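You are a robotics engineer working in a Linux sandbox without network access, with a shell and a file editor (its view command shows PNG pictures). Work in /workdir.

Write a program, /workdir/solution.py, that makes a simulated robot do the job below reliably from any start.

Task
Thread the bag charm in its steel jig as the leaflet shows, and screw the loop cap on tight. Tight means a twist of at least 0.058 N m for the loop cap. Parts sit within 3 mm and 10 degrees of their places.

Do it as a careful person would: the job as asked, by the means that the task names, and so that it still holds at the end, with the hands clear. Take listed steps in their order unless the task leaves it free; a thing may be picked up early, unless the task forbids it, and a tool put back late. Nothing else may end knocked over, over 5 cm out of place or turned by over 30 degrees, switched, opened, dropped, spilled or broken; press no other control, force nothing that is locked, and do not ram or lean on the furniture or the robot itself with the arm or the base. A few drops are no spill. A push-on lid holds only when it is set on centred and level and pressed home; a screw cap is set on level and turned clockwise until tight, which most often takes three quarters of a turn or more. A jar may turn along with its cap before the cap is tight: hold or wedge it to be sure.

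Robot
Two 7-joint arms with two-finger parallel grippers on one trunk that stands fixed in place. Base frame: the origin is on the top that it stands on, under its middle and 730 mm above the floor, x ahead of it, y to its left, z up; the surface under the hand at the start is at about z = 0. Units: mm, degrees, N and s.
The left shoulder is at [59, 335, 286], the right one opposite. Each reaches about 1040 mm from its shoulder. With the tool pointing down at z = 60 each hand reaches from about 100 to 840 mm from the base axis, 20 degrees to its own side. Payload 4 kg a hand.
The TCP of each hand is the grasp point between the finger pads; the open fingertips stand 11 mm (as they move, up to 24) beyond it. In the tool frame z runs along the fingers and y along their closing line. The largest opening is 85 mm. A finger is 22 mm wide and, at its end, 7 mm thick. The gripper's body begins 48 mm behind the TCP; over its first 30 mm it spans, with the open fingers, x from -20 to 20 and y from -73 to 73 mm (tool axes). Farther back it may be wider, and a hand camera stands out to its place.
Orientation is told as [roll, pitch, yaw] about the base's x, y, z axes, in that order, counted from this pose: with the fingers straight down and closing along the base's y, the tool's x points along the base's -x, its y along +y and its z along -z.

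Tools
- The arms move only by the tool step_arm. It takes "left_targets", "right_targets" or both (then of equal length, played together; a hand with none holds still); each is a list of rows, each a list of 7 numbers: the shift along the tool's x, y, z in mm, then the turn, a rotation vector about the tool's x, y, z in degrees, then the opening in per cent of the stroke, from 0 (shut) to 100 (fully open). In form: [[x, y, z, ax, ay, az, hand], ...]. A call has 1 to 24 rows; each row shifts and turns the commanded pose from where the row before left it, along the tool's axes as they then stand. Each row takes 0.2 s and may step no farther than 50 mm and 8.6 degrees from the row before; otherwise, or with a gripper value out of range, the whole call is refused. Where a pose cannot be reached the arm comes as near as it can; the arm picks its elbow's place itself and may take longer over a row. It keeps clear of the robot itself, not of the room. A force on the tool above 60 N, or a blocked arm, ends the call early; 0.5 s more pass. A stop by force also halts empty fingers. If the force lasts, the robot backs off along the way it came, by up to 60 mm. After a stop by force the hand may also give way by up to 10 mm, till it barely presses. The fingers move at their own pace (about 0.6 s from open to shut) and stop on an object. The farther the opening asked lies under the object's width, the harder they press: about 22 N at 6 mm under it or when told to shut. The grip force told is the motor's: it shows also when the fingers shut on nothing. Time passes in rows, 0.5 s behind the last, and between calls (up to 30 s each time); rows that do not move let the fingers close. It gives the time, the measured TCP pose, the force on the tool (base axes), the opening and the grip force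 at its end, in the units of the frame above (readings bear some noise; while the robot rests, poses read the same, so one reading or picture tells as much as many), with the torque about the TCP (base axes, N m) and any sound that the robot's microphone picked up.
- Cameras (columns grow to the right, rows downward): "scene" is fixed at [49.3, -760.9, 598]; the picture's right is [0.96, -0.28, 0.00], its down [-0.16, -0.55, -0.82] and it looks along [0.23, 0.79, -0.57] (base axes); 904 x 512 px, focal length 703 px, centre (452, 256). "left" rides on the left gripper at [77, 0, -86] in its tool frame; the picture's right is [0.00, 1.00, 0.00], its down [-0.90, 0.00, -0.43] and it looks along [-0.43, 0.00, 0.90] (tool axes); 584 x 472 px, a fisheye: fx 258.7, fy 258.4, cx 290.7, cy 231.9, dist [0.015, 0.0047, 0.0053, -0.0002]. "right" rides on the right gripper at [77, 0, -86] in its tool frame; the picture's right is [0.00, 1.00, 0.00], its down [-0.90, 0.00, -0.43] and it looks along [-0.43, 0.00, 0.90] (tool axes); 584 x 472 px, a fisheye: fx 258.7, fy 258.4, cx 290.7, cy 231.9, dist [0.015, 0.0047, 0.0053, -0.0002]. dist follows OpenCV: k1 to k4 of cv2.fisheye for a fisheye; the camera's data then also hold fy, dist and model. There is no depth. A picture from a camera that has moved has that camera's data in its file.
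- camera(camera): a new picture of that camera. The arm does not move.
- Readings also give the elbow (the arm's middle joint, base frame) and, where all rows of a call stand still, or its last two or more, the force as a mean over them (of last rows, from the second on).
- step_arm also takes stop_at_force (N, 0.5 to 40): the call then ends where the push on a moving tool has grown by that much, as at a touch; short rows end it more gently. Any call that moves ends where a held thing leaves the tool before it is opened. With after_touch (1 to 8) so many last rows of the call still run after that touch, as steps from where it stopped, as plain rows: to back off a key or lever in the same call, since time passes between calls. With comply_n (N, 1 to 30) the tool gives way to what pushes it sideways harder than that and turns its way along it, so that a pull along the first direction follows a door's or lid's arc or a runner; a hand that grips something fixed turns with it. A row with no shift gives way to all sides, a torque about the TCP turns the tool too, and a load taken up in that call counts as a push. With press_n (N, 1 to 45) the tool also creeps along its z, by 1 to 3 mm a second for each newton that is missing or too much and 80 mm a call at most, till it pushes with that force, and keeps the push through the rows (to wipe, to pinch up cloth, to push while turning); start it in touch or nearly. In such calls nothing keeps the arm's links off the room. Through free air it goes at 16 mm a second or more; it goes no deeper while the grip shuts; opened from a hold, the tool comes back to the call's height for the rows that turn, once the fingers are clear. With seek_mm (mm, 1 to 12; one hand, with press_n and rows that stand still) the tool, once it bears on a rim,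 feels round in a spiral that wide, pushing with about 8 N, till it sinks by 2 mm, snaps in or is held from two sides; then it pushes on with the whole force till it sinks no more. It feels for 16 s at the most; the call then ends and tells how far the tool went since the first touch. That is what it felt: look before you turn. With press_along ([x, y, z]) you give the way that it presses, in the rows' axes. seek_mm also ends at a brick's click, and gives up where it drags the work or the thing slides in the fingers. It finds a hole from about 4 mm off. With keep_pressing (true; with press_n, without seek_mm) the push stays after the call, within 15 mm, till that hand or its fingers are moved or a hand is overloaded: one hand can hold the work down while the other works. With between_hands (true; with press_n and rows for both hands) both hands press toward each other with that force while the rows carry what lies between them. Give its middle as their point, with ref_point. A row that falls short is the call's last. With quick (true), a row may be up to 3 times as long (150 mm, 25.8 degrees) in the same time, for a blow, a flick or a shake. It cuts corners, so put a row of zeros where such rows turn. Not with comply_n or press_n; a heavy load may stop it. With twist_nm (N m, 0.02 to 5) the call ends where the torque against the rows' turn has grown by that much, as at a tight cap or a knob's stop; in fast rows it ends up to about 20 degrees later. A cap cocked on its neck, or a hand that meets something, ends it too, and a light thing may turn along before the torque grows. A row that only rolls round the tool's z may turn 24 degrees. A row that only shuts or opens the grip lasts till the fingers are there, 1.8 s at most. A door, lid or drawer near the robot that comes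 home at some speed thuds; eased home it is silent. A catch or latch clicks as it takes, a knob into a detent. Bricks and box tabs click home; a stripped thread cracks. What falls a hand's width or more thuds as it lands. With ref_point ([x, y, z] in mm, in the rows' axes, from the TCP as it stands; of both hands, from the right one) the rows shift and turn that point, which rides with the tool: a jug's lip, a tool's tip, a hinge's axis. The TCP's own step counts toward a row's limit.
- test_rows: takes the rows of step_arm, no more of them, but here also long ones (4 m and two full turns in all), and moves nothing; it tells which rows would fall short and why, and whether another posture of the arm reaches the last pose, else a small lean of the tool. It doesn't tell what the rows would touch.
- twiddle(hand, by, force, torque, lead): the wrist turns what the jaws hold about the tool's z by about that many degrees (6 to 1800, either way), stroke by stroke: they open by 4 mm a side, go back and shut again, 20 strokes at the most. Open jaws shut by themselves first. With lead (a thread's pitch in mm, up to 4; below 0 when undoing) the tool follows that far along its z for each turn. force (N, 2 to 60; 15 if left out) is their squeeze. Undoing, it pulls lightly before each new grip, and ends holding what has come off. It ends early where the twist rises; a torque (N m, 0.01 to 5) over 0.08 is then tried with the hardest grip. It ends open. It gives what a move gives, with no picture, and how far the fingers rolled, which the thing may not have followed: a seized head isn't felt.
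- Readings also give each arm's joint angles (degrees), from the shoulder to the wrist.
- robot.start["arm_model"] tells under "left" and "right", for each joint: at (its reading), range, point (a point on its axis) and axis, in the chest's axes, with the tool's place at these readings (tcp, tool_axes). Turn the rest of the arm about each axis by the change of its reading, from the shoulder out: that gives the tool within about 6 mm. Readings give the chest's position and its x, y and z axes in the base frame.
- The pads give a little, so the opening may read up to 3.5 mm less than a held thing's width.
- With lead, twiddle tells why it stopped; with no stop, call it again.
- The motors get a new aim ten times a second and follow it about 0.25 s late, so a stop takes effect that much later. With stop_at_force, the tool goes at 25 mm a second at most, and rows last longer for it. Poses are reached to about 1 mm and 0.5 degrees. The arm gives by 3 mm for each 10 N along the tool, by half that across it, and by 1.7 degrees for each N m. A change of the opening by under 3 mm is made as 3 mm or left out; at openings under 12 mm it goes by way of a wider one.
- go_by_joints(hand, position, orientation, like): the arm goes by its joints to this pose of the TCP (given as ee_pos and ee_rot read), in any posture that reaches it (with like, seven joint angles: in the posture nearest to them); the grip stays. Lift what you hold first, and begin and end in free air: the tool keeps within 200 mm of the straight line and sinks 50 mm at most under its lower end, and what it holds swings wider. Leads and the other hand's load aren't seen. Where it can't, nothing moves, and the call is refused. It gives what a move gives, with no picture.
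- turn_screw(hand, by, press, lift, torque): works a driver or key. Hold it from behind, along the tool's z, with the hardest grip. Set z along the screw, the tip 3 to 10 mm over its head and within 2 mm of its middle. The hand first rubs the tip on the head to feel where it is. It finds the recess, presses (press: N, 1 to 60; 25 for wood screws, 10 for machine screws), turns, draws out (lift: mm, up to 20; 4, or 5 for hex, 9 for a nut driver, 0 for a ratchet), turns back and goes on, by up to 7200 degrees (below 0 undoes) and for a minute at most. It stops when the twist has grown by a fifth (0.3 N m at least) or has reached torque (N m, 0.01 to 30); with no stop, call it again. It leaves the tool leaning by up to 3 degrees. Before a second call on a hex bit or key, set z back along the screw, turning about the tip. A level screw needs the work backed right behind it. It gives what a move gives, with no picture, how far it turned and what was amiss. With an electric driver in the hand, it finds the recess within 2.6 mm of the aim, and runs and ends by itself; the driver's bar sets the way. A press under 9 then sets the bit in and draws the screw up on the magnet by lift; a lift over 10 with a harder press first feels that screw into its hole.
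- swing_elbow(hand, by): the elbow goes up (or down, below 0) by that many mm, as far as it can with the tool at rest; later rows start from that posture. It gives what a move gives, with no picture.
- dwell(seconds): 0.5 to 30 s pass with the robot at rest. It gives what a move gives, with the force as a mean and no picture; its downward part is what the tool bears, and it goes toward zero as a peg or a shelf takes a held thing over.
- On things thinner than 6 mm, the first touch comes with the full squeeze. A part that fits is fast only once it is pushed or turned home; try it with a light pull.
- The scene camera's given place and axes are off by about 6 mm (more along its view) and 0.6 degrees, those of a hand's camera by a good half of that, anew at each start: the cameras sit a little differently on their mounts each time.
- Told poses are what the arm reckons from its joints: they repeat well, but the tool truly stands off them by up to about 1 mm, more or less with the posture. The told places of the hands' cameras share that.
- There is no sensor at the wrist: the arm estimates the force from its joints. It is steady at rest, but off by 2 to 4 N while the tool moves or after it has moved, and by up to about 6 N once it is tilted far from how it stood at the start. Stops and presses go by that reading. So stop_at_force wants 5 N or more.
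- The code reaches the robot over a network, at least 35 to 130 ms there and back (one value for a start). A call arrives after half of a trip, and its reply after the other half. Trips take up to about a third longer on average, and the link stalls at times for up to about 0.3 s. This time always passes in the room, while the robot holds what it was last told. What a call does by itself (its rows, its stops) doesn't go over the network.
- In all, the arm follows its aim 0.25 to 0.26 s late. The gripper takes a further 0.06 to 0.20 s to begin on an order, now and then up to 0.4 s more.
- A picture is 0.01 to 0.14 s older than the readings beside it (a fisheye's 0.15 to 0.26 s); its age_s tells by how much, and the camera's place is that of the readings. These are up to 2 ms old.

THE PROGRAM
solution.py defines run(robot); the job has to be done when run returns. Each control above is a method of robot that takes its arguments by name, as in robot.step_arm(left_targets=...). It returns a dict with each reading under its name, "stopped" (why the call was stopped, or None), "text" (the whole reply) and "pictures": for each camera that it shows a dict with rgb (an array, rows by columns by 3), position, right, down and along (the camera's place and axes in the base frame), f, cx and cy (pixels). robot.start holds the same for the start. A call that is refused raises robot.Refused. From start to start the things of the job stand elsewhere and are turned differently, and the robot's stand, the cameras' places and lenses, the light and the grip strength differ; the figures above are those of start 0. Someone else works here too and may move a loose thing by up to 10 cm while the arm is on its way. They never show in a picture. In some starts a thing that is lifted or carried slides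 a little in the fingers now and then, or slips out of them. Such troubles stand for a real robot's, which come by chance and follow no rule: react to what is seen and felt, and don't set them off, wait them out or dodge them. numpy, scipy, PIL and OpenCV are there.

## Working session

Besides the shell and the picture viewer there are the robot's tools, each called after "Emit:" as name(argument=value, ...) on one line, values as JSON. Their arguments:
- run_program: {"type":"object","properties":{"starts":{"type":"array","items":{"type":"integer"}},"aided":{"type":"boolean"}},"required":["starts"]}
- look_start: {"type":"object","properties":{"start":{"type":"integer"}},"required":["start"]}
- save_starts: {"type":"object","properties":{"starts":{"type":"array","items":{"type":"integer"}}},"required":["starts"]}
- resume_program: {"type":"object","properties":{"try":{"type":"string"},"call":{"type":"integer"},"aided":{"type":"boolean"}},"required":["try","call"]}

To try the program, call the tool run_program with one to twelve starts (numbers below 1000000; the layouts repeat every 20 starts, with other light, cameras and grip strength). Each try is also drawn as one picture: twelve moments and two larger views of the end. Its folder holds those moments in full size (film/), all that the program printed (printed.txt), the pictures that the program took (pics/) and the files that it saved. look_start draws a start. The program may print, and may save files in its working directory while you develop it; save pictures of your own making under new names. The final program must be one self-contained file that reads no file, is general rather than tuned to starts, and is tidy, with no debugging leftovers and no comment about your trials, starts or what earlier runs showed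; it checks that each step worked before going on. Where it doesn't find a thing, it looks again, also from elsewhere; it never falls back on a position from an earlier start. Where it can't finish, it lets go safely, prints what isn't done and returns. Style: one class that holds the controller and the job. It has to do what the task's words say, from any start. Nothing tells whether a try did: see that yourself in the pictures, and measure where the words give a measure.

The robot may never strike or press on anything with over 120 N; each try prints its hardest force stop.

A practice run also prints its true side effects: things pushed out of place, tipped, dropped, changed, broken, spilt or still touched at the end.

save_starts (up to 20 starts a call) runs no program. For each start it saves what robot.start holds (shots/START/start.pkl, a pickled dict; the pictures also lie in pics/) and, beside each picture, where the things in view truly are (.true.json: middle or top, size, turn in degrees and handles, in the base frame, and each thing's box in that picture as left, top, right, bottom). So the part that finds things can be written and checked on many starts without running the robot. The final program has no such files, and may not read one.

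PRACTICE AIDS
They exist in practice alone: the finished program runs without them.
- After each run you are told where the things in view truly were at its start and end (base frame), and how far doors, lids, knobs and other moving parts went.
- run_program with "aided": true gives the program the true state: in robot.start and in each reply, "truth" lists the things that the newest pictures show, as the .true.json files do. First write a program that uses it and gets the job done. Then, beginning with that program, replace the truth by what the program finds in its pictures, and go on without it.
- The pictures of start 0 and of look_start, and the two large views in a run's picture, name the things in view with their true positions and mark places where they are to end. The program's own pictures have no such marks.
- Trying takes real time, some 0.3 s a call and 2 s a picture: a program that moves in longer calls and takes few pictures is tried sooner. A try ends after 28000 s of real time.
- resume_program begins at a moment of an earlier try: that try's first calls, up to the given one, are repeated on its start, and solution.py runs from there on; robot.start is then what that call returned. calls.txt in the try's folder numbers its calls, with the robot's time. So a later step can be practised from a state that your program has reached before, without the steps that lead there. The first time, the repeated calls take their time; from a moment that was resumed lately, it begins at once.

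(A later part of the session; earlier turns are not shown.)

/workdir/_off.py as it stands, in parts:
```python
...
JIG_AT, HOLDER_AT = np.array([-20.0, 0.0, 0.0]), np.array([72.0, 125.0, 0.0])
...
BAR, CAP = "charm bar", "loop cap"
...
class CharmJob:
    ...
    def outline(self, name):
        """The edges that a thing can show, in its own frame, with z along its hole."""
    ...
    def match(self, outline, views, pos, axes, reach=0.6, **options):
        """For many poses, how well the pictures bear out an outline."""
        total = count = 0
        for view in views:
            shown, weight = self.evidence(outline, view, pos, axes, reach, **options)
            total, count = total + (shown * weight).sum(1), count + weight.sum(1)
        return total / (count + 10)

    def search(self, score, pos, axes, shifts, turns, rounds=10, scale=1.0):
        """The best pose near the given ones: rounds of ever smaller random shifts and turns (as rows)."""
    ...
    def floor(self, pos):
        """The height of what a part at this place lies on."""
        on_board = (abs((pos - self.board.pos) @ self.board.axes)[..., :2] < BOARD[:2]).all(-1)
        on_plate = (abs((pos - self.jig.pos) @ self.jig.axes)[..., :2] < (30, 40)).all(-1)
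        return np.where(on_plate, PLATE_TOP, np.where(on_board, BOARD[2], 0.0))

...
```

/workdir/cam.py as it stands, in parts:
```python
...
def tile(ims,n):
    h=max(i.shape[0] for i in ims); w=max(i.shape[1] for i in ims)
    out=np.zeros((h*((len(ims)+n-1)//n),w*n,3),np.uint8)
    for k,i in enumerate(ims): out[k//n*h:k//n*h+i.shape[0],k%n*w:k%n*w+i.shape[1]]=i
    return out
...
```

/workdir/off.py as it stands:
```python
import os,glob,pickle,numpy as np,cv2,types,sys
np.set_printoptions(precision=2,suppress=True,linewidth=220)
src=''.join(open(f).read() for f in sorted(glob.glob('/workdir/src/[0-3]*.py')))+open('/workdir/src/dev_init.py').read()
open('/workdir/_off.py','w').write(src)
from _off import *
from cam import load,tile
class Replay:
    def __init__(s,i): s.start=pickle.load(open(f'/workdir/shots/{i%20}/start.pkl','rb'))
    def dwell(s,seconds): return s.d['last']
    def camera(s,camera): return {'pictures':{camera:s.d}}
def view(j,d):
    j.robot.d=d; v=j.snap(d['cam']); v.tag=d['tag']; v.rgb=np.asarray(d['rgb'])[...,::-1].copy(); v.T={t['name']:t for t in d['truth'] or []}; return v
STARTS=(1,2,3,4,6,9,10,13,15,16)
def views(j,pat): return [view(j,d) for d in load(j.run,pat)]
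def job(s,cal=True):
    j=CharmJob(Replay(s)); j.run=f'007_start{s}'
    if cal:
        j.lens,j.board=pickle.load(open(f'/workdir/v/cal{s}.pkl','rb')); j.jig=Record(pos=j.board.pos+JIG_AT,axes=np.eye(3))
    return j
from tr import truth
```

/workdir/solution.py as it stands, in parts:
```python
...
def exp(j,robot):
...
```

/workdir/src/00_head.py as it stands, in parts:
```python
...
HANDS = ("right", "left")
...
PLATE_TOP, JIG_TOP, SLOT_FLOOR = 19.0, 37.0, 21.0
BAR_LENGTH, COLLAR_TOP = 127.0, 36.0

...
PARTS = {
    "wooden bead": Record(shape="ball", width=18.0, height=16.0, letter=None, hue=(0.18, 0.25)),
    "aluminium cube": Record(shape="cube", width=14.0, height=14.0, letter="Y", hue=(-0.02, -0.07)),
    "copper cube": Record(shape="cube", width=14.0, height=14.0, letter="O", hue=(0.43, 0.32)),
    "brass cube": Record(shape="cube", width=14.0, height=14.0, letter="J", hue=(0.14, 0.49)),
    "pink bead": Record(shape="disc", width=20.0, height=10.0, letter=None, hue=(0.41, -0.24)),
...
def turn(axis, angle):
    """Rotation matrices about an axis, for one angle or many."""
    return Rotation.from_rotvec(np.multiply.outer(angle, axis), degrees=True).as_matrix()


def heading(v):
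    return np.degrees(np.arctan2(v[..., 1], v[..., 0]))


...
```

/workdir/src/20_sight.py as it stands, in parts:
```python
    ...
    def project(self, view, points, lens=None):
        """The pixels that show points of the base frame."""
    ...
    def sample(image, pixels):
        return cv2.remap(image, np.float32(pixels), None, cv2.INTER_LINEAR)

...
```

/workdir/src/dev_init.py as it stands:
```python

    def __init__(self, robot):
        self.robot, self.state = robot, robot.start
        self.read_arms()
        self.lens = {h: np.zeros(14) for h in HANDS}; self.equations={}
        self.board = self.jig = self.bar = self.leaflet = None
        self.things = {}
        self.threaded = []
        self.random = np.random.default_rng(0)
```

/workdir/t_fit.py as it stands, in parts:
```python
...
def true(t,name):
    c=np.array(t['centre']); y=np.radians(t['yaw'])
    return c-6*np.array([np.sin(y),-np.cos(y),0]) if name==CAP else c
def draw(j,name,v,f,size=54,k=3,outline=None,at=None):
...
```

```bash
cd /workdir && cat >> src/22_find.py <<'E'

    def find_leaflet(self, views):
        """The leaning plane behind the board on which the pictures agree best."""
        sheet = np.stack(np.meshgrid(0.0, np.arange(-170, 170, 2.5), np.arange(15, 200, 2.5)), -1)[:, 0]

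        def agreement(leaflet):
            prints = []
            for view in views:
                pixels = self.project(view, leaflet.pos + sheet @ leaflet.axes.T)
                detail = ndimage.gaussian_laplace(self.sample(view.tones, pixels)[..., 0], 2.5)
                prints.append(np.tanh(100 * detail) * ndimage.minimum_filter(self.sample(view.clear, pixels), 15))
            return (np.sum(prints, 0) ** 2).sum() - np.square(prints).sum()

        self.leaflet = max((Record(pos=self.board.pos + self.board.axes[:, 0] * x,
                                   axes=self.board.axes @ turn(Z, yaw) @ turn(Y, 26.5))
                            for x in range(125, 200, 4) for yaw in np.arange(-12, 12.1, 2)), key=agreement)

    def work_area(self):
        """A grid of points on the table and the board, over all the room where parts may lie."""
        local = np.stack(np.meshgrid(np.arange(-400, 300, CELL), np.arange(-460, 460, CELL), 0.0), -1)[:, :, 0]
        grid = self.board.pos + local @ self.board.axes.T
        grid[..., 2] = self.floor(grid)
        return grid

    def likeness(self, name, view, grid):
        """How much a picture looks like a part at each point of the grid."""
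        part = PARTS[name]
        pixels = self.project(view, grid + Z * (14 if name == "aluminium cube" else 9))
        tones, seen = self.sample(view.tones, pixels), ndimage.minimum_filter(self.sample(view.clear, pixels), 7)
        hues = tones[..., 1:] - self.table_hue[view.hand]
        if name == "aluminium cube":
            closed = cv2.morphologyEx(tones[..., 0], cv2.MORPH_CLOSE, np.ones((5, 5)))
            mark = cv2.GaussianBlur(np.minimum(closed - tones[..., 0], 0.4), (0, 0), 1.2) / 0.25
            off = np.linalg.norm(cv2.blur(hues, (7, 7)) - part.hue, axis=-1)
            return mark * np.exp(-(off / 0.13) ** 4), seen
        strength = np.clip(hues @ part.hue / np.dot(part.hue, part.hue), 0.8, 1.2)
        off = np.linalg.norm(hues - strength[..., None] * part.hue, axis=-1) / (0.04 + 0.12 * np.hypot(*part.hue))
        alike = np.exp(-off ** 2)
        return 1.5 * (cv2.GaussianBlur(alike, (0, 0), 2) - cv2.GaussianBlur(alike, (0, 0), 7)), seen

    def spots(self, name, views):
        """The places where the pictures may show a part, the likeliest first."""
        grid = self.work_area()
        total = count = 0
        for view in views:
            alike, seen = self.likeness(name, view, grid)
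            sight = view.eye - grid
            weight = seen * np.minimum(300 ** 2 * sight[..., 2] / np.linalg.norm(sight, axis=-1) ** 3, 1) ** 2
            total, count = total + weight * np.sqrt(np.maximum(alike, 0)), count + weight
        marks = (total / (count + 0.1)) ** 2
        peaks = (marks == ndimage.maximum_filter(marks, 11)) & (marks > 0.05)
        found = [Record(pos=pos + 8 * Z, mark=mark) for pos, mark in zip(grid[peaks], marks[peaks])]
        return sorted(found, key=lambda spot: -spot.mark)

    def learn_table(self, hand, views):
        """Takes the table's hue in a hand's pictures as that camera's white."""
        grid = self.work_area()
        table = grid[(grid[..., 2] == 0) & (np.linalg.norm(grid - self.board.pos, axis=-1) < 260)][None, ::5]
        hues = [self.sample(view.tones, pixels)[self.sample(view.clear, pixels) > 0.9]
                for view in views for pixels in [self.project(view, table)]]
        self.table_hue[hand] = np.median(np.concatenate(hues), 0)[1:]
E
sed -i 's/^BAR_LENGTH, COLLAR_TOP = 127.0, 36.0/&\nCELL = 2.0/' src/00_head.py; sed -i 's/self.equations={}/self.equations={}; self.table_hue={}/' src/dev_init.py
cat > t_spot.py <<'E'
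from t_fit import *
ims=[]
for s in STARTS:
    j=job(s); P=views(j,'*_park'); V=views(j,'*_survey'); T={}
    for v in P+V: T.update(v.T)
    t0=time.time(); j.find_leaflet(P); A=turn(Z, T['leaflet']['yaw'] + 90); print(s,'leaflet',(j.leaflet.pos-T['leaflet']['centre'])@A[:,0],heading(j.leaflet.axes[:,0]),T['leaflet']['yaw']+90,time.time()-t0)
    for h in HANDS: j.learn_table(h,[v for v in V if v.hand==h])
    for name in PARTS:
        t0=time.time(); S=j.spots(name,P+V); c=true(T[name],name); d=[np.linalg.norm((q.pos-c)[:2]) for q in S]; k=int(np.argmin(d))
        print('  ',name[:6],'rank',k,'d %.1f m %.2f'%(d[k],S[k].mark),'|',[('%.2f'%q.mark,*np.round(q.pos-j.board.pos)[:2].astype(int).tolist()) for q in S if q is not S[k]][:4])
E
time python3 t_spot.py
```

```text
1 leaflet -90.7514882656053 0.14256177933054792 0.0 0.7361853122711182
   wooden rank 0 d 1.2 m 0.87 | [('0.75', 68, 138), ('0.69', 68, 112), ('0.21', 188, 140), ('0.18', 10, 186)]
   alumin rank 0 d 1.4 m 0.78 | [('0.71', -20, -6), ('0.67', 0, -154), ('0.63', -92, 184), ('0.59', -246, 9)]
   copper rank 0 d 2.9 m 0.25 | [('0.12', -162, 104), ('0.05', 68, 134)]
   brass  rank 1 d 3.5 m 0.56 | [('0.63', 40, 82), ('0.37', 80, 128), ('0.22', 194, 138), ('0.10', -162, 102)]
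   pink b rank 0 d 2.8 m 0.73 | []
   teal b rank 0 d 0.8 m 0.78 | []
   loop c rank 0 d 3.0 m 0.63 | [('0.56', -160, -16), ('0.37', 80, 128), ('0.22', 194, 138), ('0.10', -162, 102)]
2 leaflet -90.36549452330999 2.0081073792695245 2.0 1.1085669994354248
   wooden rank 0 d 0.8 m 0.94 | [('0.64', 70, 138), ('0.52', 68, 110), ('0.19', 60, 8), ('0.14', 216, 134)]
   alumin rank 2 d 0.7 m 0.87 | [('1.09', -20, 6), ('0.92', -100, 180), ('0.81', 0, -154), ('0.60', 178, -14)]
   copper rank 0 d 0.4 m 0.87 | [('0.09', -26, -230)]
   brass  rank 0 d 2.8 m 0.86 | [('0.69', 50, 8), ('0.24', 74, 116), ('0.18', 234, -166), ('0.12', 222, 136)]
   pink b rank 0 d 3.8 m 0.73 | []
   teal b rank 0 d 1.6 m 0.88 | []
   loop c rank 1 d 0.6 m 0.69 | [('0.86', -190, 4), ('0.24', 74, 116), ('0.18', 234, -166), ('0.12', 222, 136)]
3 leaflet -90.07681931930799 -6.013927709121047 -6.0 0.9582908153533936
   wooden rank 0 d 2.6 m 0.84 | [('0.69', 70, 138), ('0.62', 68, 112), ('0.12', 82, 76), ('0.09', -400, 150)]
   alumin rank 4 d 10.5 m 0.67 | [('1.05', -100, 180), ('1.02', -20, -6), ('1.02', -20, 6), ('0.74', 0, -154)]
   copper rank 0 d 2.7 m 0.75 | [('0.07', 66, 136)]
   brass  rank 0 d 2.6 m 0.68 | [('0.55', 84, 66), ('0.40', 82, 128), ('0.16', 200, -104), ('0.11', -180, 0)]
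   pink b rank 0 d 4.6 m 0.53 | []
   teal b rank 0 d 2.7 m 0.74 | []
   loop c rank 1 d 2.9 m 0.55 | [('0.68', -152, 80), ('0.40', 82, 128), ('0.16', 200, -104), ('0.11', -180, 0)]
4 leaflet -89.55759665321935 0.045163672433679934 1.0 0.9679515361785889
   wooden rank 0 d 0.8 m 0.97 | [('0.73', 68, 138), ('0.66', 68, 112), ('0.12', -400, 148), ('0.11', -400, -84)]
   alumin rank 3 d 0.7 m 0.79 | [('1.06', -20, 0), ('1.00', -98, 182), ('0.81', 0, -154), ('0.64', 160, 148)]
   copper rank 0 d 0.3 m 0.70 | [('0.07', -114, 180), ('0.06', 68, 136)]
   brass  rank 0 d 1.0 m 0.93 | [('0.69', 34, -118), ('0.37', 82, 126), ('0.14', 232, -106), ('0.08', -116, 182)]
   pink b rank 0 d 4.0 m 0.70 | []
   teal b rank 0 d 2.1 m 0.69 | []
   loop c rank 1 d 1.6 m 0.69 | [('0.93', -122, 140), ('0.37', 82, 126), ('0.14', 232, -106), ('0.08', -116, 182)]
6 leaflet -91.30233470581229 4.191425652794862 4.0 1.0285730361938477
   wooden rank 0 d 2.0 m 0.89 | [('0.67', 70, 140), ('0.57', 68, 110), ('0.21', 73, -186), ('0.18', -97, 162)]
   alumin rank 1 d 1.1 m 0.87 | [('1.01', -20, -6), ('0.78', 1, -154), ('0.60', -250, -65), ('0.49', -91, 180)]
   copper rank 0 d 1.9 m 0.73 | [('0.05', 68, 132)]
   brass  rank 0 d 1.6 m 0.83 | [('0.69', 67, -176), ('0.20', 76, 128), ('0.20', 189, 183), ('0.19', 210, -61)]
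   pink b rank 0 d 3.3 m 0.81 | []
   teal b rank 0 d 0.4 m 0.94 | []
   loop c rank 1 d 1.5 m 0.69 | [('0.83', -176, 43), ('0.20', 76, 128), ('0.20', 189, 183), ('0.19', 210, -61)]
9 leaflet -91.79610179247194 4.047563700966298 4.0 0.9836063385009766
   wooden rank 0 d 2.0 m 0.87 | [('0.69', 68, 140), ('0.67', 66, 112), ('0.16', 112, -188), ('0.13', 200, -12)]
   alumin rank 2 d 1.4 m 0.88 | [('1.12', -100, 180), ('1.01', -20, -6), ('0.80', 0, -154), ('0.67', 168, -30)]
   copper rank 0 d 0.9 m 0.32 | [('0.07', 68, 138), ('0.07', 40, 66), ('0.07', 66, 112)]
   brass  rank 0 d 1.6 m 0.72 | [('0.69', 114, -200), ('0.35', 80, 128), ('0.30', 210, -162), ('0.06', 38, 68)]
   pink b rank 0 d 4.0 m 0.82 | []
   teal b rank 0 d 3.0 m 0.88 | []
   loop c rank 1 d 0.7 m 0.69 | [('0.72', 80, 28), ('0.35', 80, 128), ('0.30', 210, -162), ('0.06', 38, 68)]
10 leaflet -90.9589523694854 -7.895054752600595 -7.0 0.8804657459259033
   wooden rank 0 d 3.1 m 0.84 | [('0.76', 68, 140), ('0.69', 68, 112), ('0.16', -98, 148), ('0.09', -96, 166)]
   alumin rank 2 d 2.1 m 0.81 | [('1.13', -100, 182), ('1.02', -20, -8), ('0.71', -2, -154), ('0.65', 160, 148)]
   copper rank 0 d 0.4 m 0.79 | [('0.06', 68, 138)]
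   brass  rank 1 d 2.1 m 0.57 | [('0.80', -92, 160), ('0.49', 80, 126), ('0.20', 192, -116), ('0.08', 98, 10)]
   pink b rank 0 d 2.5 m 0.85 | []
   teal b rank 0 d 1.1 m 0.92 | []
   loop c rank 0 d 1.9 m 0.80 | [('0.57', 66, -160), ('0.49', 80, 126), ('0.20', 192, -116), ('0.08', 98, 10)]
13 leaflet -92.6941478281584 0.07230169375128524 0.0 1.0568735599517822
   wooden rank 0 d 2.5 m 0.84 | [('0.71', 68, 138), ('0.64', 68, 112), ('0.13', 240, 142), ('0.11', -106, 170)]
   alumin rank 7 d 1.2 m 0.52 | [('1.12', -100, 182), ('1.02', -20, -6), ('0.70', -2, -154), ('0.63', -20, 22)]
   copper rank 0 d 2.4 m 0.78 | [('0.09', 54, 234), ('0.05', 66, 136)]
   brass  rank 1 d 0.6 m 0.62 | [('0.81', -100, 160), ('0.49', 80, 126), ('0.14', 232, -156), ('0.09', 246, 144)]
   pink b rank 0 d 2.5 m 0.93 | []
   teal b rank 0 d 0.5 m 0.88 | []
   loop c rank 0 d 3.4 m 0.81 | [('0.62', 42, -86), ('0.49', 80, 126), ('0.14', 232, -156), ('0.09', 246, 144)]
15 leaflet -91.54046716350643 -3.872479694179966 -4.0 0.7828288078308105
   wooden rank 0 d 2.5 m 0.88 | [('0.72', 68, 138), ('0.66', 68, 112), ('0.19', -400, -47), ('0.19', -400, -77)]
   alumin rank 0 d 0.8 m 0.92 | [('0.90', -100, 180), ('0.88', -20, 6), ('0.87', -20, -6), ('0.71', 0, -154)]
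   copper rank 0 d 0.5 m 0.53 | [('0.08', -148, -120), ('0.05', 68, 138), ('0.05', 66, 122)]
   brass  rank 3 d 2.4 m 0.30 | [('0.54', -64, 42), ('0.36', 80, 128), ('0.31', 178, -136), ('0.12', 222, 134)]
   pink b rank 0 d 2.7 m 0.82 | []
   teal b rank 0 d 0.8 m 0.91 | []
   loop c rank 0 d 3.6 m 0.54 | [('0.36', 80, 128), ('0.31', 178, -136), ('0.30', -68, 128), ('0.12', 222, 134)]
16 leaflet -96.35138751475131 -1.8530794674822568 0.0 0.70041823387146
   wooden rank 0 d 2.9 m 0.85 | [('0.75', 68, 138), ('0.61', 66, 112), ('0.17', -81, -198), ('0.14', 202, 105)]
   alumin rank 0 d 1.5 m 0.86 | [('0.86', -20, -6), ('0.71', -92, 184), ('0.70', 0, -154), ('0.65', -244, 11)]
   copper rank 0 d 1.2 m 0.47 | [('0.06', -29, -264)]
   brass  rank 1 d 1.6 m 0.54 | [('0.76', -73, -208), ('0.45', 78, 126), ('0.15', 212, -165), ('0.13', 208, 101)]
   pink b rank 0 d 1.1 m 0.75 | []
   teal b rank 0 d 1.9 m 0.61 | []
   loop c rank 0 d 2.6 m 0.76 | [('0.54', 36, -138), ('0.45', 78, 126), ('0.15', 212, -165), ('0.13', 208, 101)]
real	0m45.832s
user	0m47.329s
sys	0m1.334s
```

```bash
cd /workdir && python3 - <<'E'
from t_fit import *
ims=[]
for s in (1,3,9):
    j=job(s)
    V=views(j,'*_jig'); o=j.outline('jig')
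    f=j.search(lambda p,a,r:j.match(o,V,p,a,r),j.jig.pos,np.eye(3),np.eye(3),[3*Z])
    print(s,'jig',f.pos-j.jig.pos,heading(f.axes[:,0]),f.mark)
    ims+=[draw(j,'jig',v,f,110,3,at=f.pos+30*Z) for v in V[:1]]
    b=Record(pos=j.board.pos+HOLDER_AT+9*Z,axes=np.eye(3))
    ims+=[draw(j,BAR,v,b,110,3,at=b.pos+80*Z) for v in views(j,'*_bar')[:1]]
    b=Record(pos=j.jig.pos+43*Z,axes=np.eye(3))
    ims+=[draw(j,BAR,v,b,110,3,at=b.pos+60*Z) for v in views(j,'*_barheld')]
    W=views(j,'*_barside'); ims+=[draw(j,BAR,W[0],b,110,3,at=b.pos+20*Z) if W else ims[-1]*0]
    b=Record(pos=j.jig.pos+21*Z,axes=np.eye(3))
    ims+=[draw(j,BAR,v,b,110,3,at=b.pos+80*Z) for v in views(j,'*_rod')]
cv2.imwrite('v/a.png',tile(ims,5))
E
```

```text
1 jig [0.66 0.07 1.83] 0.08897580541810102 1.5862031456245278
3 jig [-0.13 -0.23  1.02] 0.10791826312986509 1.6698053773050072
9 jig [-0.15  0.14  0.85] 0.31769457740812684 1.7309915622277412
```

View /workdir/v/a.png

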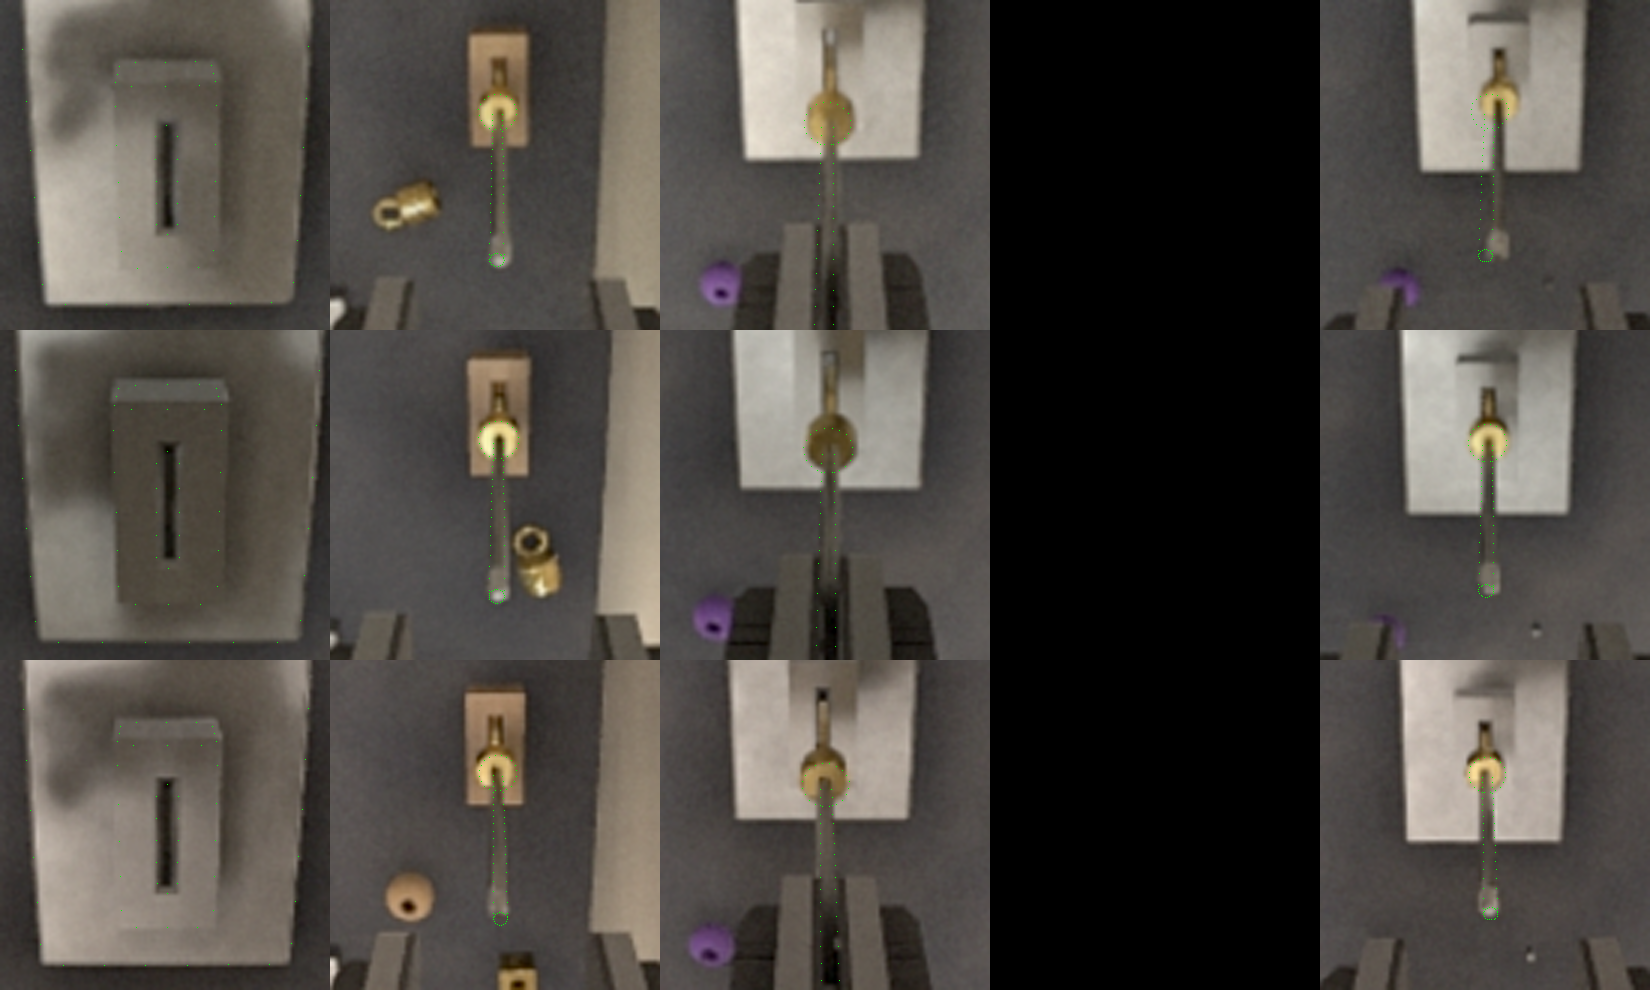

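```bash
cd /workdir && ls && wc -l src/* && cat src/00_head.py src/10_motion.py
```

```text
_off.py
base.py
cal.pkl
cam.py
fake.py
mk_exp.sh
off.py
pics
runs
sh.py
shots
solution.py
src
start0
t_avg.py
t_cal.py
t_cal2.py
t_cal3.py
t_fit.py
t_hold.py
t_plan.py
t_seq.py
t_spot.py
tr.py
v
   71 src/00_head.py
  286 src/10_motion.py
   96 src/20_sight.py
  139 src/21_fit.py
   82 src/22_find.py
   89 src/30_plan.py
  148 src/aided.py
    1 src/am.py
    9 src/dev_init.py
   16 src/hold.py
  937 total
"""Threads the bag charm in its jig and screws the loop cap on. Units: mm, degrees, N."""
from types import SimpleNamespace as Record

import cv2
import numpy as np
from scipy import ndimage
from scipy.sparse.csgraph import dijkstra
from scipy.spatial.transform import Rotation

HANDS = ("right", "left")
SIDE = {"left": 1.0, "right": -1.0}
X, Y, Z = np.eye(3)
DOWN = np.diag([-1.0, 1.0, -1.0])

# The gripper, in its tool frame.
STROKE, PAD_END, PAD_HALF, PALM = 85.0, 24.0, 11.0, -48.0
LENS = np.array([77.0, 0.0, -86.0])

# The work board and what is fitted to it, in the board's frame.
BOARD = np.array([110.0, 190.0, 9.0])
JIG_AT, HOLDER_AT = np.array([-20.0, 0.0, 0.0]), np.array([72.0, 125.0, 0.0])
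PINS = [(x, y) for x in (-62.0, 0.0) for y in (-155.0, -95.0, 95.0, 155.0)] + [(72.0, -125.0)]
PLATE_TOP, JIG_TOP, SLOT_FLOOR = 19.0, 37.0, 21.0
BAR_LENGTH, COLLAR_TOP = 127.0, 36.0
CELL = 2.0

# The parts in the leaflet's order, from the collar up. A hue is log(red / green), log(green / blue)
# against the table's.
BAR, CAP = "charm bar", "loop cap"
PARTS = {
    "wooden bead": Record(shape="ball", width=18.0, height=16.0, letter=None, hue=(0.18, 0.25)),
    "aluminium cube": Record(shape="cube", width=14.0, height=14.0, letter="Y", hue=(-0.02, -0.07)),
    "copper cube": Record(shape="cube", width=14.0, height=14.0, letter="O", hue=(0.43, 0.32)),
    "brass cube": Record(shape="cube", width=14.0, height=14.0, letter="J", hue=(0.14, 0.49)),
    "pink bead": Record(shape="disc", width=20.0, height=10.0, letter=None, hue=(0.41, -0.24)),
    "teal bead": Record(shape="ball", width=17.0, height=15.0, letter=None, hue=(-1.06, -0.1)),
    CAP: Record(shape="cap", width=14.0, height=14.0, letter=None, hue=(0.14, 0.49)),
}
LETTERS = {
    "Y": [[(0, -3.7), (0, -2), (0, -0.3), (1.25, 1.6), (2.5, 3.5)], [(0, -0.3), (-1.25, 1.6), (-2.5, 3.5)]],
    "O": [[(2.9 * np.cos(angle), 3.3 * np.sin(angle)) for angle in np.linspace(0, 2 * np.pi, 11)]],
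    "J": [[(-0.6, 3.1), (1.5, 3.1), (1.5, 0.5), (1.5, -2.1), (0.7, -3.2), (-1.1, -3.2), (-2.2, -1.9)]],
}


class Failed(Exception):
    """A step that could not be done."""


def unit(v):
    v = np.asarray(v, float)
    return v / (np.linalg.norm(v, axis=-1, keepdims=True) + 1e-12)


def turn(axis, angle):
    """Rotation matrices about an axis, for one angle or many."""
    return Rotation.from_rotvec(np.multiply.outer(angle, axis), degrees=True).as_matrix()


def heading(v):
    return np.degrees(np.arctan2(v[..., 1], v[..., 0]))


def frame(z, near_x):
    """Axes (as columns) with the given z, and x as near as can be to near_x."""
    z = unit(z)
    y = unit(np.cross(z, near_x))
    return np.stack([np.cross(y, z), y, np.broadcast_to(z, y.shape)], -1)


class CharmJob:
    # ------------------------------------------------------------------ arm model

    def read_arms(self):
        """Takes the shoulders, link lengths and joint ranges from the robot's own model."""
        self.arm = {}
        for hand in HANDS:
            model = self.robot.start["arm_model"][hand]
            point = np.array(model["point"] + [model["tcp"]]) + self.state["chest position"]
            shoulder = np.array([*point[0, :2], point[1, 2]])
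            lengths = np.linalg.norm(np.diff([shoulder, *point[3::2]], axis=0), axis=1)
            self.arm[hand] = Record(shoulder=shoulder, lengths=lengths, range=np.array(model["range"]))

    def postures(self, hand, pos, axes):
        """Elbow-up joint angles for many tool poses, and how far each is from a limit or a singularity."""
        arm, side = self.arm[hand], SIDE[hand]
        upper, fore, tool = arm.lengths
        pos, axes = np.reshape(pos, (-1, 3)), np.reshape(axes, (-1, 3, 3))
        reach = pos - tool * axes[:, :, 2] - arm.shoulder
        span, out = np.linalg.norm(reach, axis=1), np.hypot(reach[:, 0], reach[:, 1])
        swing = np.degrees(np.arctan2(reach[:, 1], reach[:, 0]))
        elbow = np.arccos(np.clip((span ** 2 - upper ** 2 - fore ** 2) / (2 * upper * fore), -1, 1))
        lean = np.arctan2(out, reach[:, 2]) - np.arctan2(fore * np.sin(elbow), upper + fore * np.cos(elbow))
        lean, elbow = np.degrees(lean), np.degrees(elbow)
        rest = np.swapaxes(turn(Z, swing) @ turn(Y, lean + elbow), 1, 2) @ axes * [-1, -1, 1]
        flip = np.where(rest[:, 0, 2] < -0.8 * np.hypot(rest[:, 0, 2], rest[:, 1, 2]), -1, 1)
        wrist = np.degrees([np.arctan2(flip * rest[:, 1, 2], flip * rest[:, 0, 2]),
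                            flip * np.arccos(np.clip(rest[:, 2, 2], -1, 1)),
                            np.arctan2(flip * rest[:, 2, 1], -flip * rest[:, 2, 0])])
        joints = np.stack([-side * swing, lean, 0 * lean, elbow, side * wrist[0], wrist[1], side * wrist[2]], 1)
        room = np.minimum(joints - arm.range[:, 0], arm.range[:, 1] - joints)
        ease = np.min([room[:, 1:6].min(1), room[:, 6] / 2, abs(wrist[1]) - 6, elbow - 20, 135 - abs(swing),
                       (out - 90) / 3], axis=0)
        return joints, ease

    def chain(self, hand, joints):
        """Elbow, wrist, tool place and tool axes for many postures."""
        arm, side = self.arm[hand], SIDE[hand]
        q = (np.reshape(joints, (-1, 7)) * [-side, 1, side, 1, side, 1, side]).T
        upper = turn(Z, q[0]) @ turn(Y, q[1]) @ turn(Z, q[2])
        fore = upper @ turn(Y, q[3]) @ turn(Z, q[4])
        axes = fore @ turn(Y, q[5]) @ turn(Z, q[6]) * [-1, -1, 1]
        elbow = arm.shoulder + arm.lengths[0] * upper[:, :, 2]
        wrist = elbow + arm.lengths[1] * fore[:, :, 2]
        return elbow, wrist, wrist + arm.lengths[2] * axes[:, :, 2], axes

    @staticmethod
    def finger_end(gap):
        """How far the fingertips stand beyond the TCP at an opening."""
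        return PAD_END - 57.0 + np.sqrt(57.0 ** 2 - (gap / 2 - 6.2) ** 2)

    def finger_balls(self, gap):
        """The two fingers as balls (x, y, z, radius) in the tool frame."""
        end, half = self.finger_end(gap), gap / 2
        balls = [(x, half + y, end - z, 0) for x in (-11, -5.5, 0, 5.5, 11) for y in (0, 7) for z in (0, 7, 14)]
        balls += [(x, half + 8, end - z, 8) for x in (-4, 4) for z in (18, 30)]
        return np.concatenate([balls, np.multiply(balls, [1, -1, 1, 1])])

    @staticmethod
    def hand_balls(gap):
        """The knuckles, body, cameras and wrist as balls in the tool frame."""
        half = gap / 2
        paired = [(0, half + 18, -26, 20), (0, half + 22, -45, 20), (0, 45, -62, 24), (0, 18, -72, 24),
                  (68, 24, -158, 27)]
        middle = [(0, 0, z, 41) for z in range(-105, -290, -25)]
        middle += [(85, 0, -103, 26), (55, 0, -125, 15), (-45, 0, -110, 28)]
        return np.concatenate([paired, np.multiply(paired, [1, -1, 1, 1]), middle])

    @staticmethod
    def carried(balls, pos, axes):
        """Tool-frame balls in the base frame, for many tool poses."""
        centres = np.reshape(pos, (-1, 1, 3)) + balls[:, :3] @ np.swapaxes(np.reshape(axes, (-1, 3, 3)), 1, 2)
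        return np.concatenate([centres, np.broadcast_to(balls[:, 3:], (*centres.shape[:2], 1))], 2)

    def arm_balls(self, hand, joints, tool_balls):
        """The arm's links and the given tool balls in the base frame, for many postures."""
        elbow, wrist, pos, axes = self.chain(hand, joints)
        shoulder = self.arm[hand].shoulder
        links = [(shoulder + t * (elbow - shoulder), r) for t, r in ((0.5, 55), (0.75, 62), (1, 76))]
        links += [(elbow + t * (wrist - elbow), r) for t, r in ((0.25, 62), (0.5, 50), (0.75, 48), (1, 60))]
        links = np.stack([np.column_stack([c, np.full(len(c), r)]) for c, r in links], 1)
        return np.concatenate([links, self.carried(tool_balls, pos, axes)], 1)

    # ------------------------------------------------------------------ keeping clear

    def obstacles(self, ignore):
        """Boxes (origin, axes, low corner, high corner) that the arms keep off."""
        boxes = [(np.zeros(3), np.eye(3), low, high) for low, high in (
            ((-2000, -2000, -500), (2000, 2000, 0)), ((-125, -24, 0), (52, 24, 118)),
            ((-125, -24, 82), (74, 24, 118)), ((-38, -38, 0), (38, 38, 75)), ((-24, -52, 0), (24, 52, 50)))]
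        boxes.append((110 * Z, turn(Y, -13.0), (-24, -20, 0), (18, 20, 900)))
        boxes.append((110 * Z, turn(Y, -13.0), (-90, -90, 740), (90, 90, 950)))
        if self.board:
            local = [(-BOARD, BOARD), ((-2000, 515, 0), (2000, 900, 2000)), ((-2000, -1200, 0), (2000, -640, 2000)),
                     ((385, -2000, 0), (900, 2000, 2000)), (HOLDER_AT - (10, 19, 0), HOLDER_AT + (10, 19, 23))]
            local += [((x - 2.5, y - 2.5, 0), (x + 2.5, y + 2.5, 17)) for x, y in PINS]
            boxes += [(self.board.pos, self.board.axes, low, high) for low, high in local]
        if self.leaflet:
            boxes.append((self.leaflet.pos, self.leaflet.axes, (0, -270, 0), (150, 270, 305)))
        if self.jig:
            boxes += [(self.jig.pos, self.jig.axes, (-x, -y, 0), (x, y, z))
                      for x, y, z in ((30, 40, PLATE_TOP), (10, 20, JIG_TOP))]
        if self.bar and "charm bar" not in ignore:
            filled = COLLAR_TOP + sum(PARTS[name].height for name in self.threaded) + 12 * ("loop cap" in self.threaded)
            boxes += [(self.bar.pos, self.bar.axes, (-r, -r, 0), (r, r, z)) for r, z in ((9, filled), (3, BAR_LENGTH))]
        for name, thing in self.things.items():
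            if name not in ignore:
                boxes.append((thing.pos, thing.axes, (-9, -9, -8), (9, 9, 20 if name == "loop cap" else 8)))
        return boxes

    def clearance(self, hand, balls, ignore=()):
        """For many sets of balls, the least distance of each set to every obstacle."""
        centres, radii = balls[..., :3], balls[..., 3]
        gaps = []
        for origin, axes, low, high in self.obstacles(ignore):
            local = (centres - origin) @ axes
            out = np.maximum(low - local, local - high)
            gaps.append((np.linalg.norm(np.maximum(out, 0), axis=2) + np.minimum(out.max(2), 0) - radii).min(1))
        for arm in self.arm.values():
            offset = centres - arm.shoulder
            column = np.hypot(np.hypot(offset[..., 0], offset[..., 1]), np.maximum(offset[..., 2], 0)) - 50
            gaps.append((np.minimum(column, np.linalg.norm(offset, axis=2) - 76) - radii).min(1))
        other = self.other(hand)
        apart = np.full(len(balls), np.inf)
        bulk = np.array([(0, 0, -25, 75), (25, 0, -125, 90), (0, 0, -230, 55)])
        if self.pose(other)[0][2] < 400:
            bulk = np.concatenate([self.hand_balls(self.gap(other)), [(0, 0, 6, 20 + self.gap(other) / 2)]])
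        for ball in self.arm_balls(other, self.joints(other), bulk)[0]:
            apart = np.minimum(apart, (np.linalg.norm(centres - ball[:3], axis=2) - ball[3] - radii).min(1))
        return np.stack(gaps + [apart - 15], 1)

    def rate_poses(self, hand, pos, axes, gap, ignore=(), fingers=True):
        """A cost for each tool pose: infinite out of reach or too near something, zero when easy."""
        joints, ease = self.postures(hand, pos, axes)
        cost = np.full(len(joints), np.inf)
        good = ease > 3
        if good.any():
            tool = np.concatenate([self.hand_balls(gap)] + [self.finger_balls(gap)[::3]] * fingers)
            room = self.clearance(hand, self.arm_balls(hand, joints[good], tool), ignore).min(1)
            squeeze = np.maximum(1 - ease[good] / 18, 0) ** 2 + np.maximum(1 - room / 30, 0) ** 2
            cost[good] = np.where(room > 4, 3 * squeeze, np.inf)
        return cost

    def way_is_clear(self, hand, start, end):
        """Whether the straight way between two postures keeps the arm and its load off everything."""
        way = np.linspace(start, end, int(abs(end - start).max() / 2) + 8)
        gap = self.opening[hand]
        tool = np.concatenate([self.hand_balls(gap), self.finger_balls(gap)[::3], self.load[hand]])
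        room = self.clearance(hand, self.arm_balls(hand, way, tool))
        ends = np.minimum(room[0], room[-1])
        return bool((room >= np.minimum(np.minimum(0.6 * ends, ends - 1), 20)).all())

    # ------------------------------------------------------------------ moving

    @staticmethod
    def other(hand):
        return HANDS[1 - HANDS.index(hand)]

    def joints(self, hand):
        return np.array(self.state[hand + "_joint angles"])

    def pose(self, hand):
        """The measured place and axes of a tool."""
        axes = Rotation.from_euler("xyz", self.state[hand + "_ee_rot"], degrees=True).as_matrix() @ DOWN
        return np.array(self.state[hand + "_ee_pos"]), axes

    def gap(self, hand):
        return self.state[hand + "_finger_gap"]

    @staticmethod
    def rest_pose(hand):
        return np.array([390.0, 325.0 * SIDE[hand], 510.0]), turn(Y, -10.0) @ turn(Z, 180.0) @ DOWN

    def hop(self, hand, pos, axes, joints, splits=3):
        """One move by the joints; a move that the robot refuses is made in halves."""
        angles = Rotation.from_matrix(axes @ DOWN).as_euler("xyz", degrees=True)
        try:
            self.state = self.robot.go_by_joints(hand=hand, position=pos.tolist(), orientation=angles.tolist(),
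                                                 like=joints.tolist())
        except self.robot.Refused as refusal:
            if not splits:
                raise Failed(f"the {hand} arm cannot get there ({refusal})") from None
            middle = (self.joints(hand) + joints) / 2
            _, _, via_pos, via_axes = self.chain(hand, middle)
            self.hop(hand, via_pos[0], via_axes[0], middle, splits - 1)
            self.hop(hand, pos, axes, joints, splits - 1)
            return
        self.aim[hand] = self.pose(hand) if self.state["stopped"] else (pos, axes)
        if self.state["stopped"]:
            raise Failed(f"the {hand} arm was stopped on its way ({self.state['stopped']})")

    def waypoints(self, hand, here, goal):
        """Poses that a way may pass: over both of its ends, and a grid over the work."""
        stops = []
        for pos, axes in (here, goal):
            level = frame(-Z, axes[:, 0])
            stops.append((pos - 50 * axes[:, 2], axes))
            for height in (90, 150, 210, 270, 340):
                if height > pos[2]:
                    stops.append((np.array([*pos[:2], height]), axes))
                stops.append((np.array([*(pos - 150 * axes[:, 2])[:2], height]), level))
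            for x, y, z in ((300, 0, 230), (400, 100, 300), (250, 100, 320), (330, 250, 340), (300, -100, 230),
                            (180, -60, 210), (200, -170, 130), (330, -180, 200)):
                stops.append((np.array([x, y * SIDE[hand], z], float), level))
        return stops

    def travel(self, hand, pos, axes):
        """Takes the tool to a pose in free air by the shortest clear chain of joint moves."""
        stops = [self.aim[hand], (pos, axes)] + self.waypoints(hand, self.aim[hand], (pos, axes))
        joints, ease = self.postures(hand, [p for p, _ in stops], [a for _, a in stops])
        joints[0], ease[0] = self.joints(hand), 1
        length = 25 + np.linalg.norm((joints[:, None] - joints) * (1, 1, 1, 1, 0.5, 0.7, 0.3), axis=2)
        length *= np.outer(ease > 0, ease > 0)
        clear = set()
        while True:
            after = dijkstra(length, indices=1, return_predecessors=True)[1]
            if after[0] < 0:
                raise Failed(f"no clear way for the {hand} arm")
            route = [0]
            while route[-1] != 1:
                route.append(after[route[-1]])
            for leg in zip(route, route[1:]):
                if leg not in clear and not self.way_is_clear(hand, *joints[list(leg)]):
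                    length[leg] = length[leg[::-1]] = 0
                    break
                clear.add(leg)
            else:
                break
        for stop in route[1:]:
            self.hop(hand, *stops[stop], joints[stop])

    def park(self, hand):
        pos, axes = self.rest_pose(hand)
        if np.linalg.norm(self.pose(hand)[0] - pos) > 5:
            self.travel(hand, pos, axes)

    def play(self, hand, rows, **options):
        opening = 100 * self.opening[hand] / STROKE
        self.state = self.robot.step_arm(**{hand + "_targets": [[*map(float, row), opening] for row in rows]},
                                         **options)

    def slide(self, hand, pos, axes=None, step=10.0, **options):
        """Moves the tool in a straight line. Tells whether it went all the way."""
        start, start_axes = self.aim[hand]
        axes = start_axes if axes is None else axes
        shift = pos - start
        spin = Rotation.from_matrix(start_axes.T @ axes).as_rotvec(degrees=True)
        count = int(np.clip(np.ceil(max(np.linalg.norm(shift) / step, np.linalg.norm(spin) / 5)), 1, 24))
        self.play(hand, [[*shift @ start_axes @ turn(spin, i / count) / count, *spin / count]
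                         for i in range(count)], **options)
        reached = self.pose(hand)
        if self.state["stopped"]:
            pos = start + unit(shift) * ((reached[0] - start) @ unit(shift))
        on_line = np.linalg.norm(reached[0] - pos) < 3 and abs(reached[1] - axes).max() < 0.03
        self.aim[hand] = (pos, axes) if on_line else reached
        return on_line and not self.state["stopped"]

    def shift(self, hand, by, **options):
        return self.slide(hand, self.aim[hand][0] + by, **options)

    def set_grip(self, hand, gap):
        self.opening[hand] = float(gap)
        self.play(hand, [np.zeros(6)])

    def viewpoint(self, target, toward, distance, hands=HANDS, gap=STROKE):
        """The hand and tool pose that best show a target from about the given direction."""
        aside = frame(toward, (0.6, 0.8, 0.01))
        options = []
        for off, around in [(0, 0)] + [(off, around) for off in (12, 26) for around in range(0, 360, 60)]:
            sight = -aside @ turn(Z, around) @ turn(Y, off) @ Z
            rolled = frame(sight, (0.6, 0.8, 0.01)) @ turn(Z, np.arange(0, 360, 30.0))
            for slant in (-8.0, 8.0, 24.0):
                for farther in (1.0, 1.35):
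                    for axes in rolled @ turn(Y, slant):
                        pos = target - sight * distance * farther - axes @ LENS
                        options.append((pos, axes, off / 12 + 5 * (farther - 1) + 3 * (1 + axes[2, 2])))
        pos, axes, cost = map(np.array, zip(*options))
        best = []
        for hand in hands:
            effort = abs(self.postures(hand, pos, axes)[0] - self.joints(hand)).max(1) / 150
            total = cost + effort + self.rate_poses(hand, pos, axes, gap)
            best.append((total.min(), hand, pos[total.argmin()], axes[total.argmin()]))
        total, *choice = min(best, key=lambda option: option[0])
        if not np.isfinite(total):
            raise Failed("no place to look from")
        return choice
```

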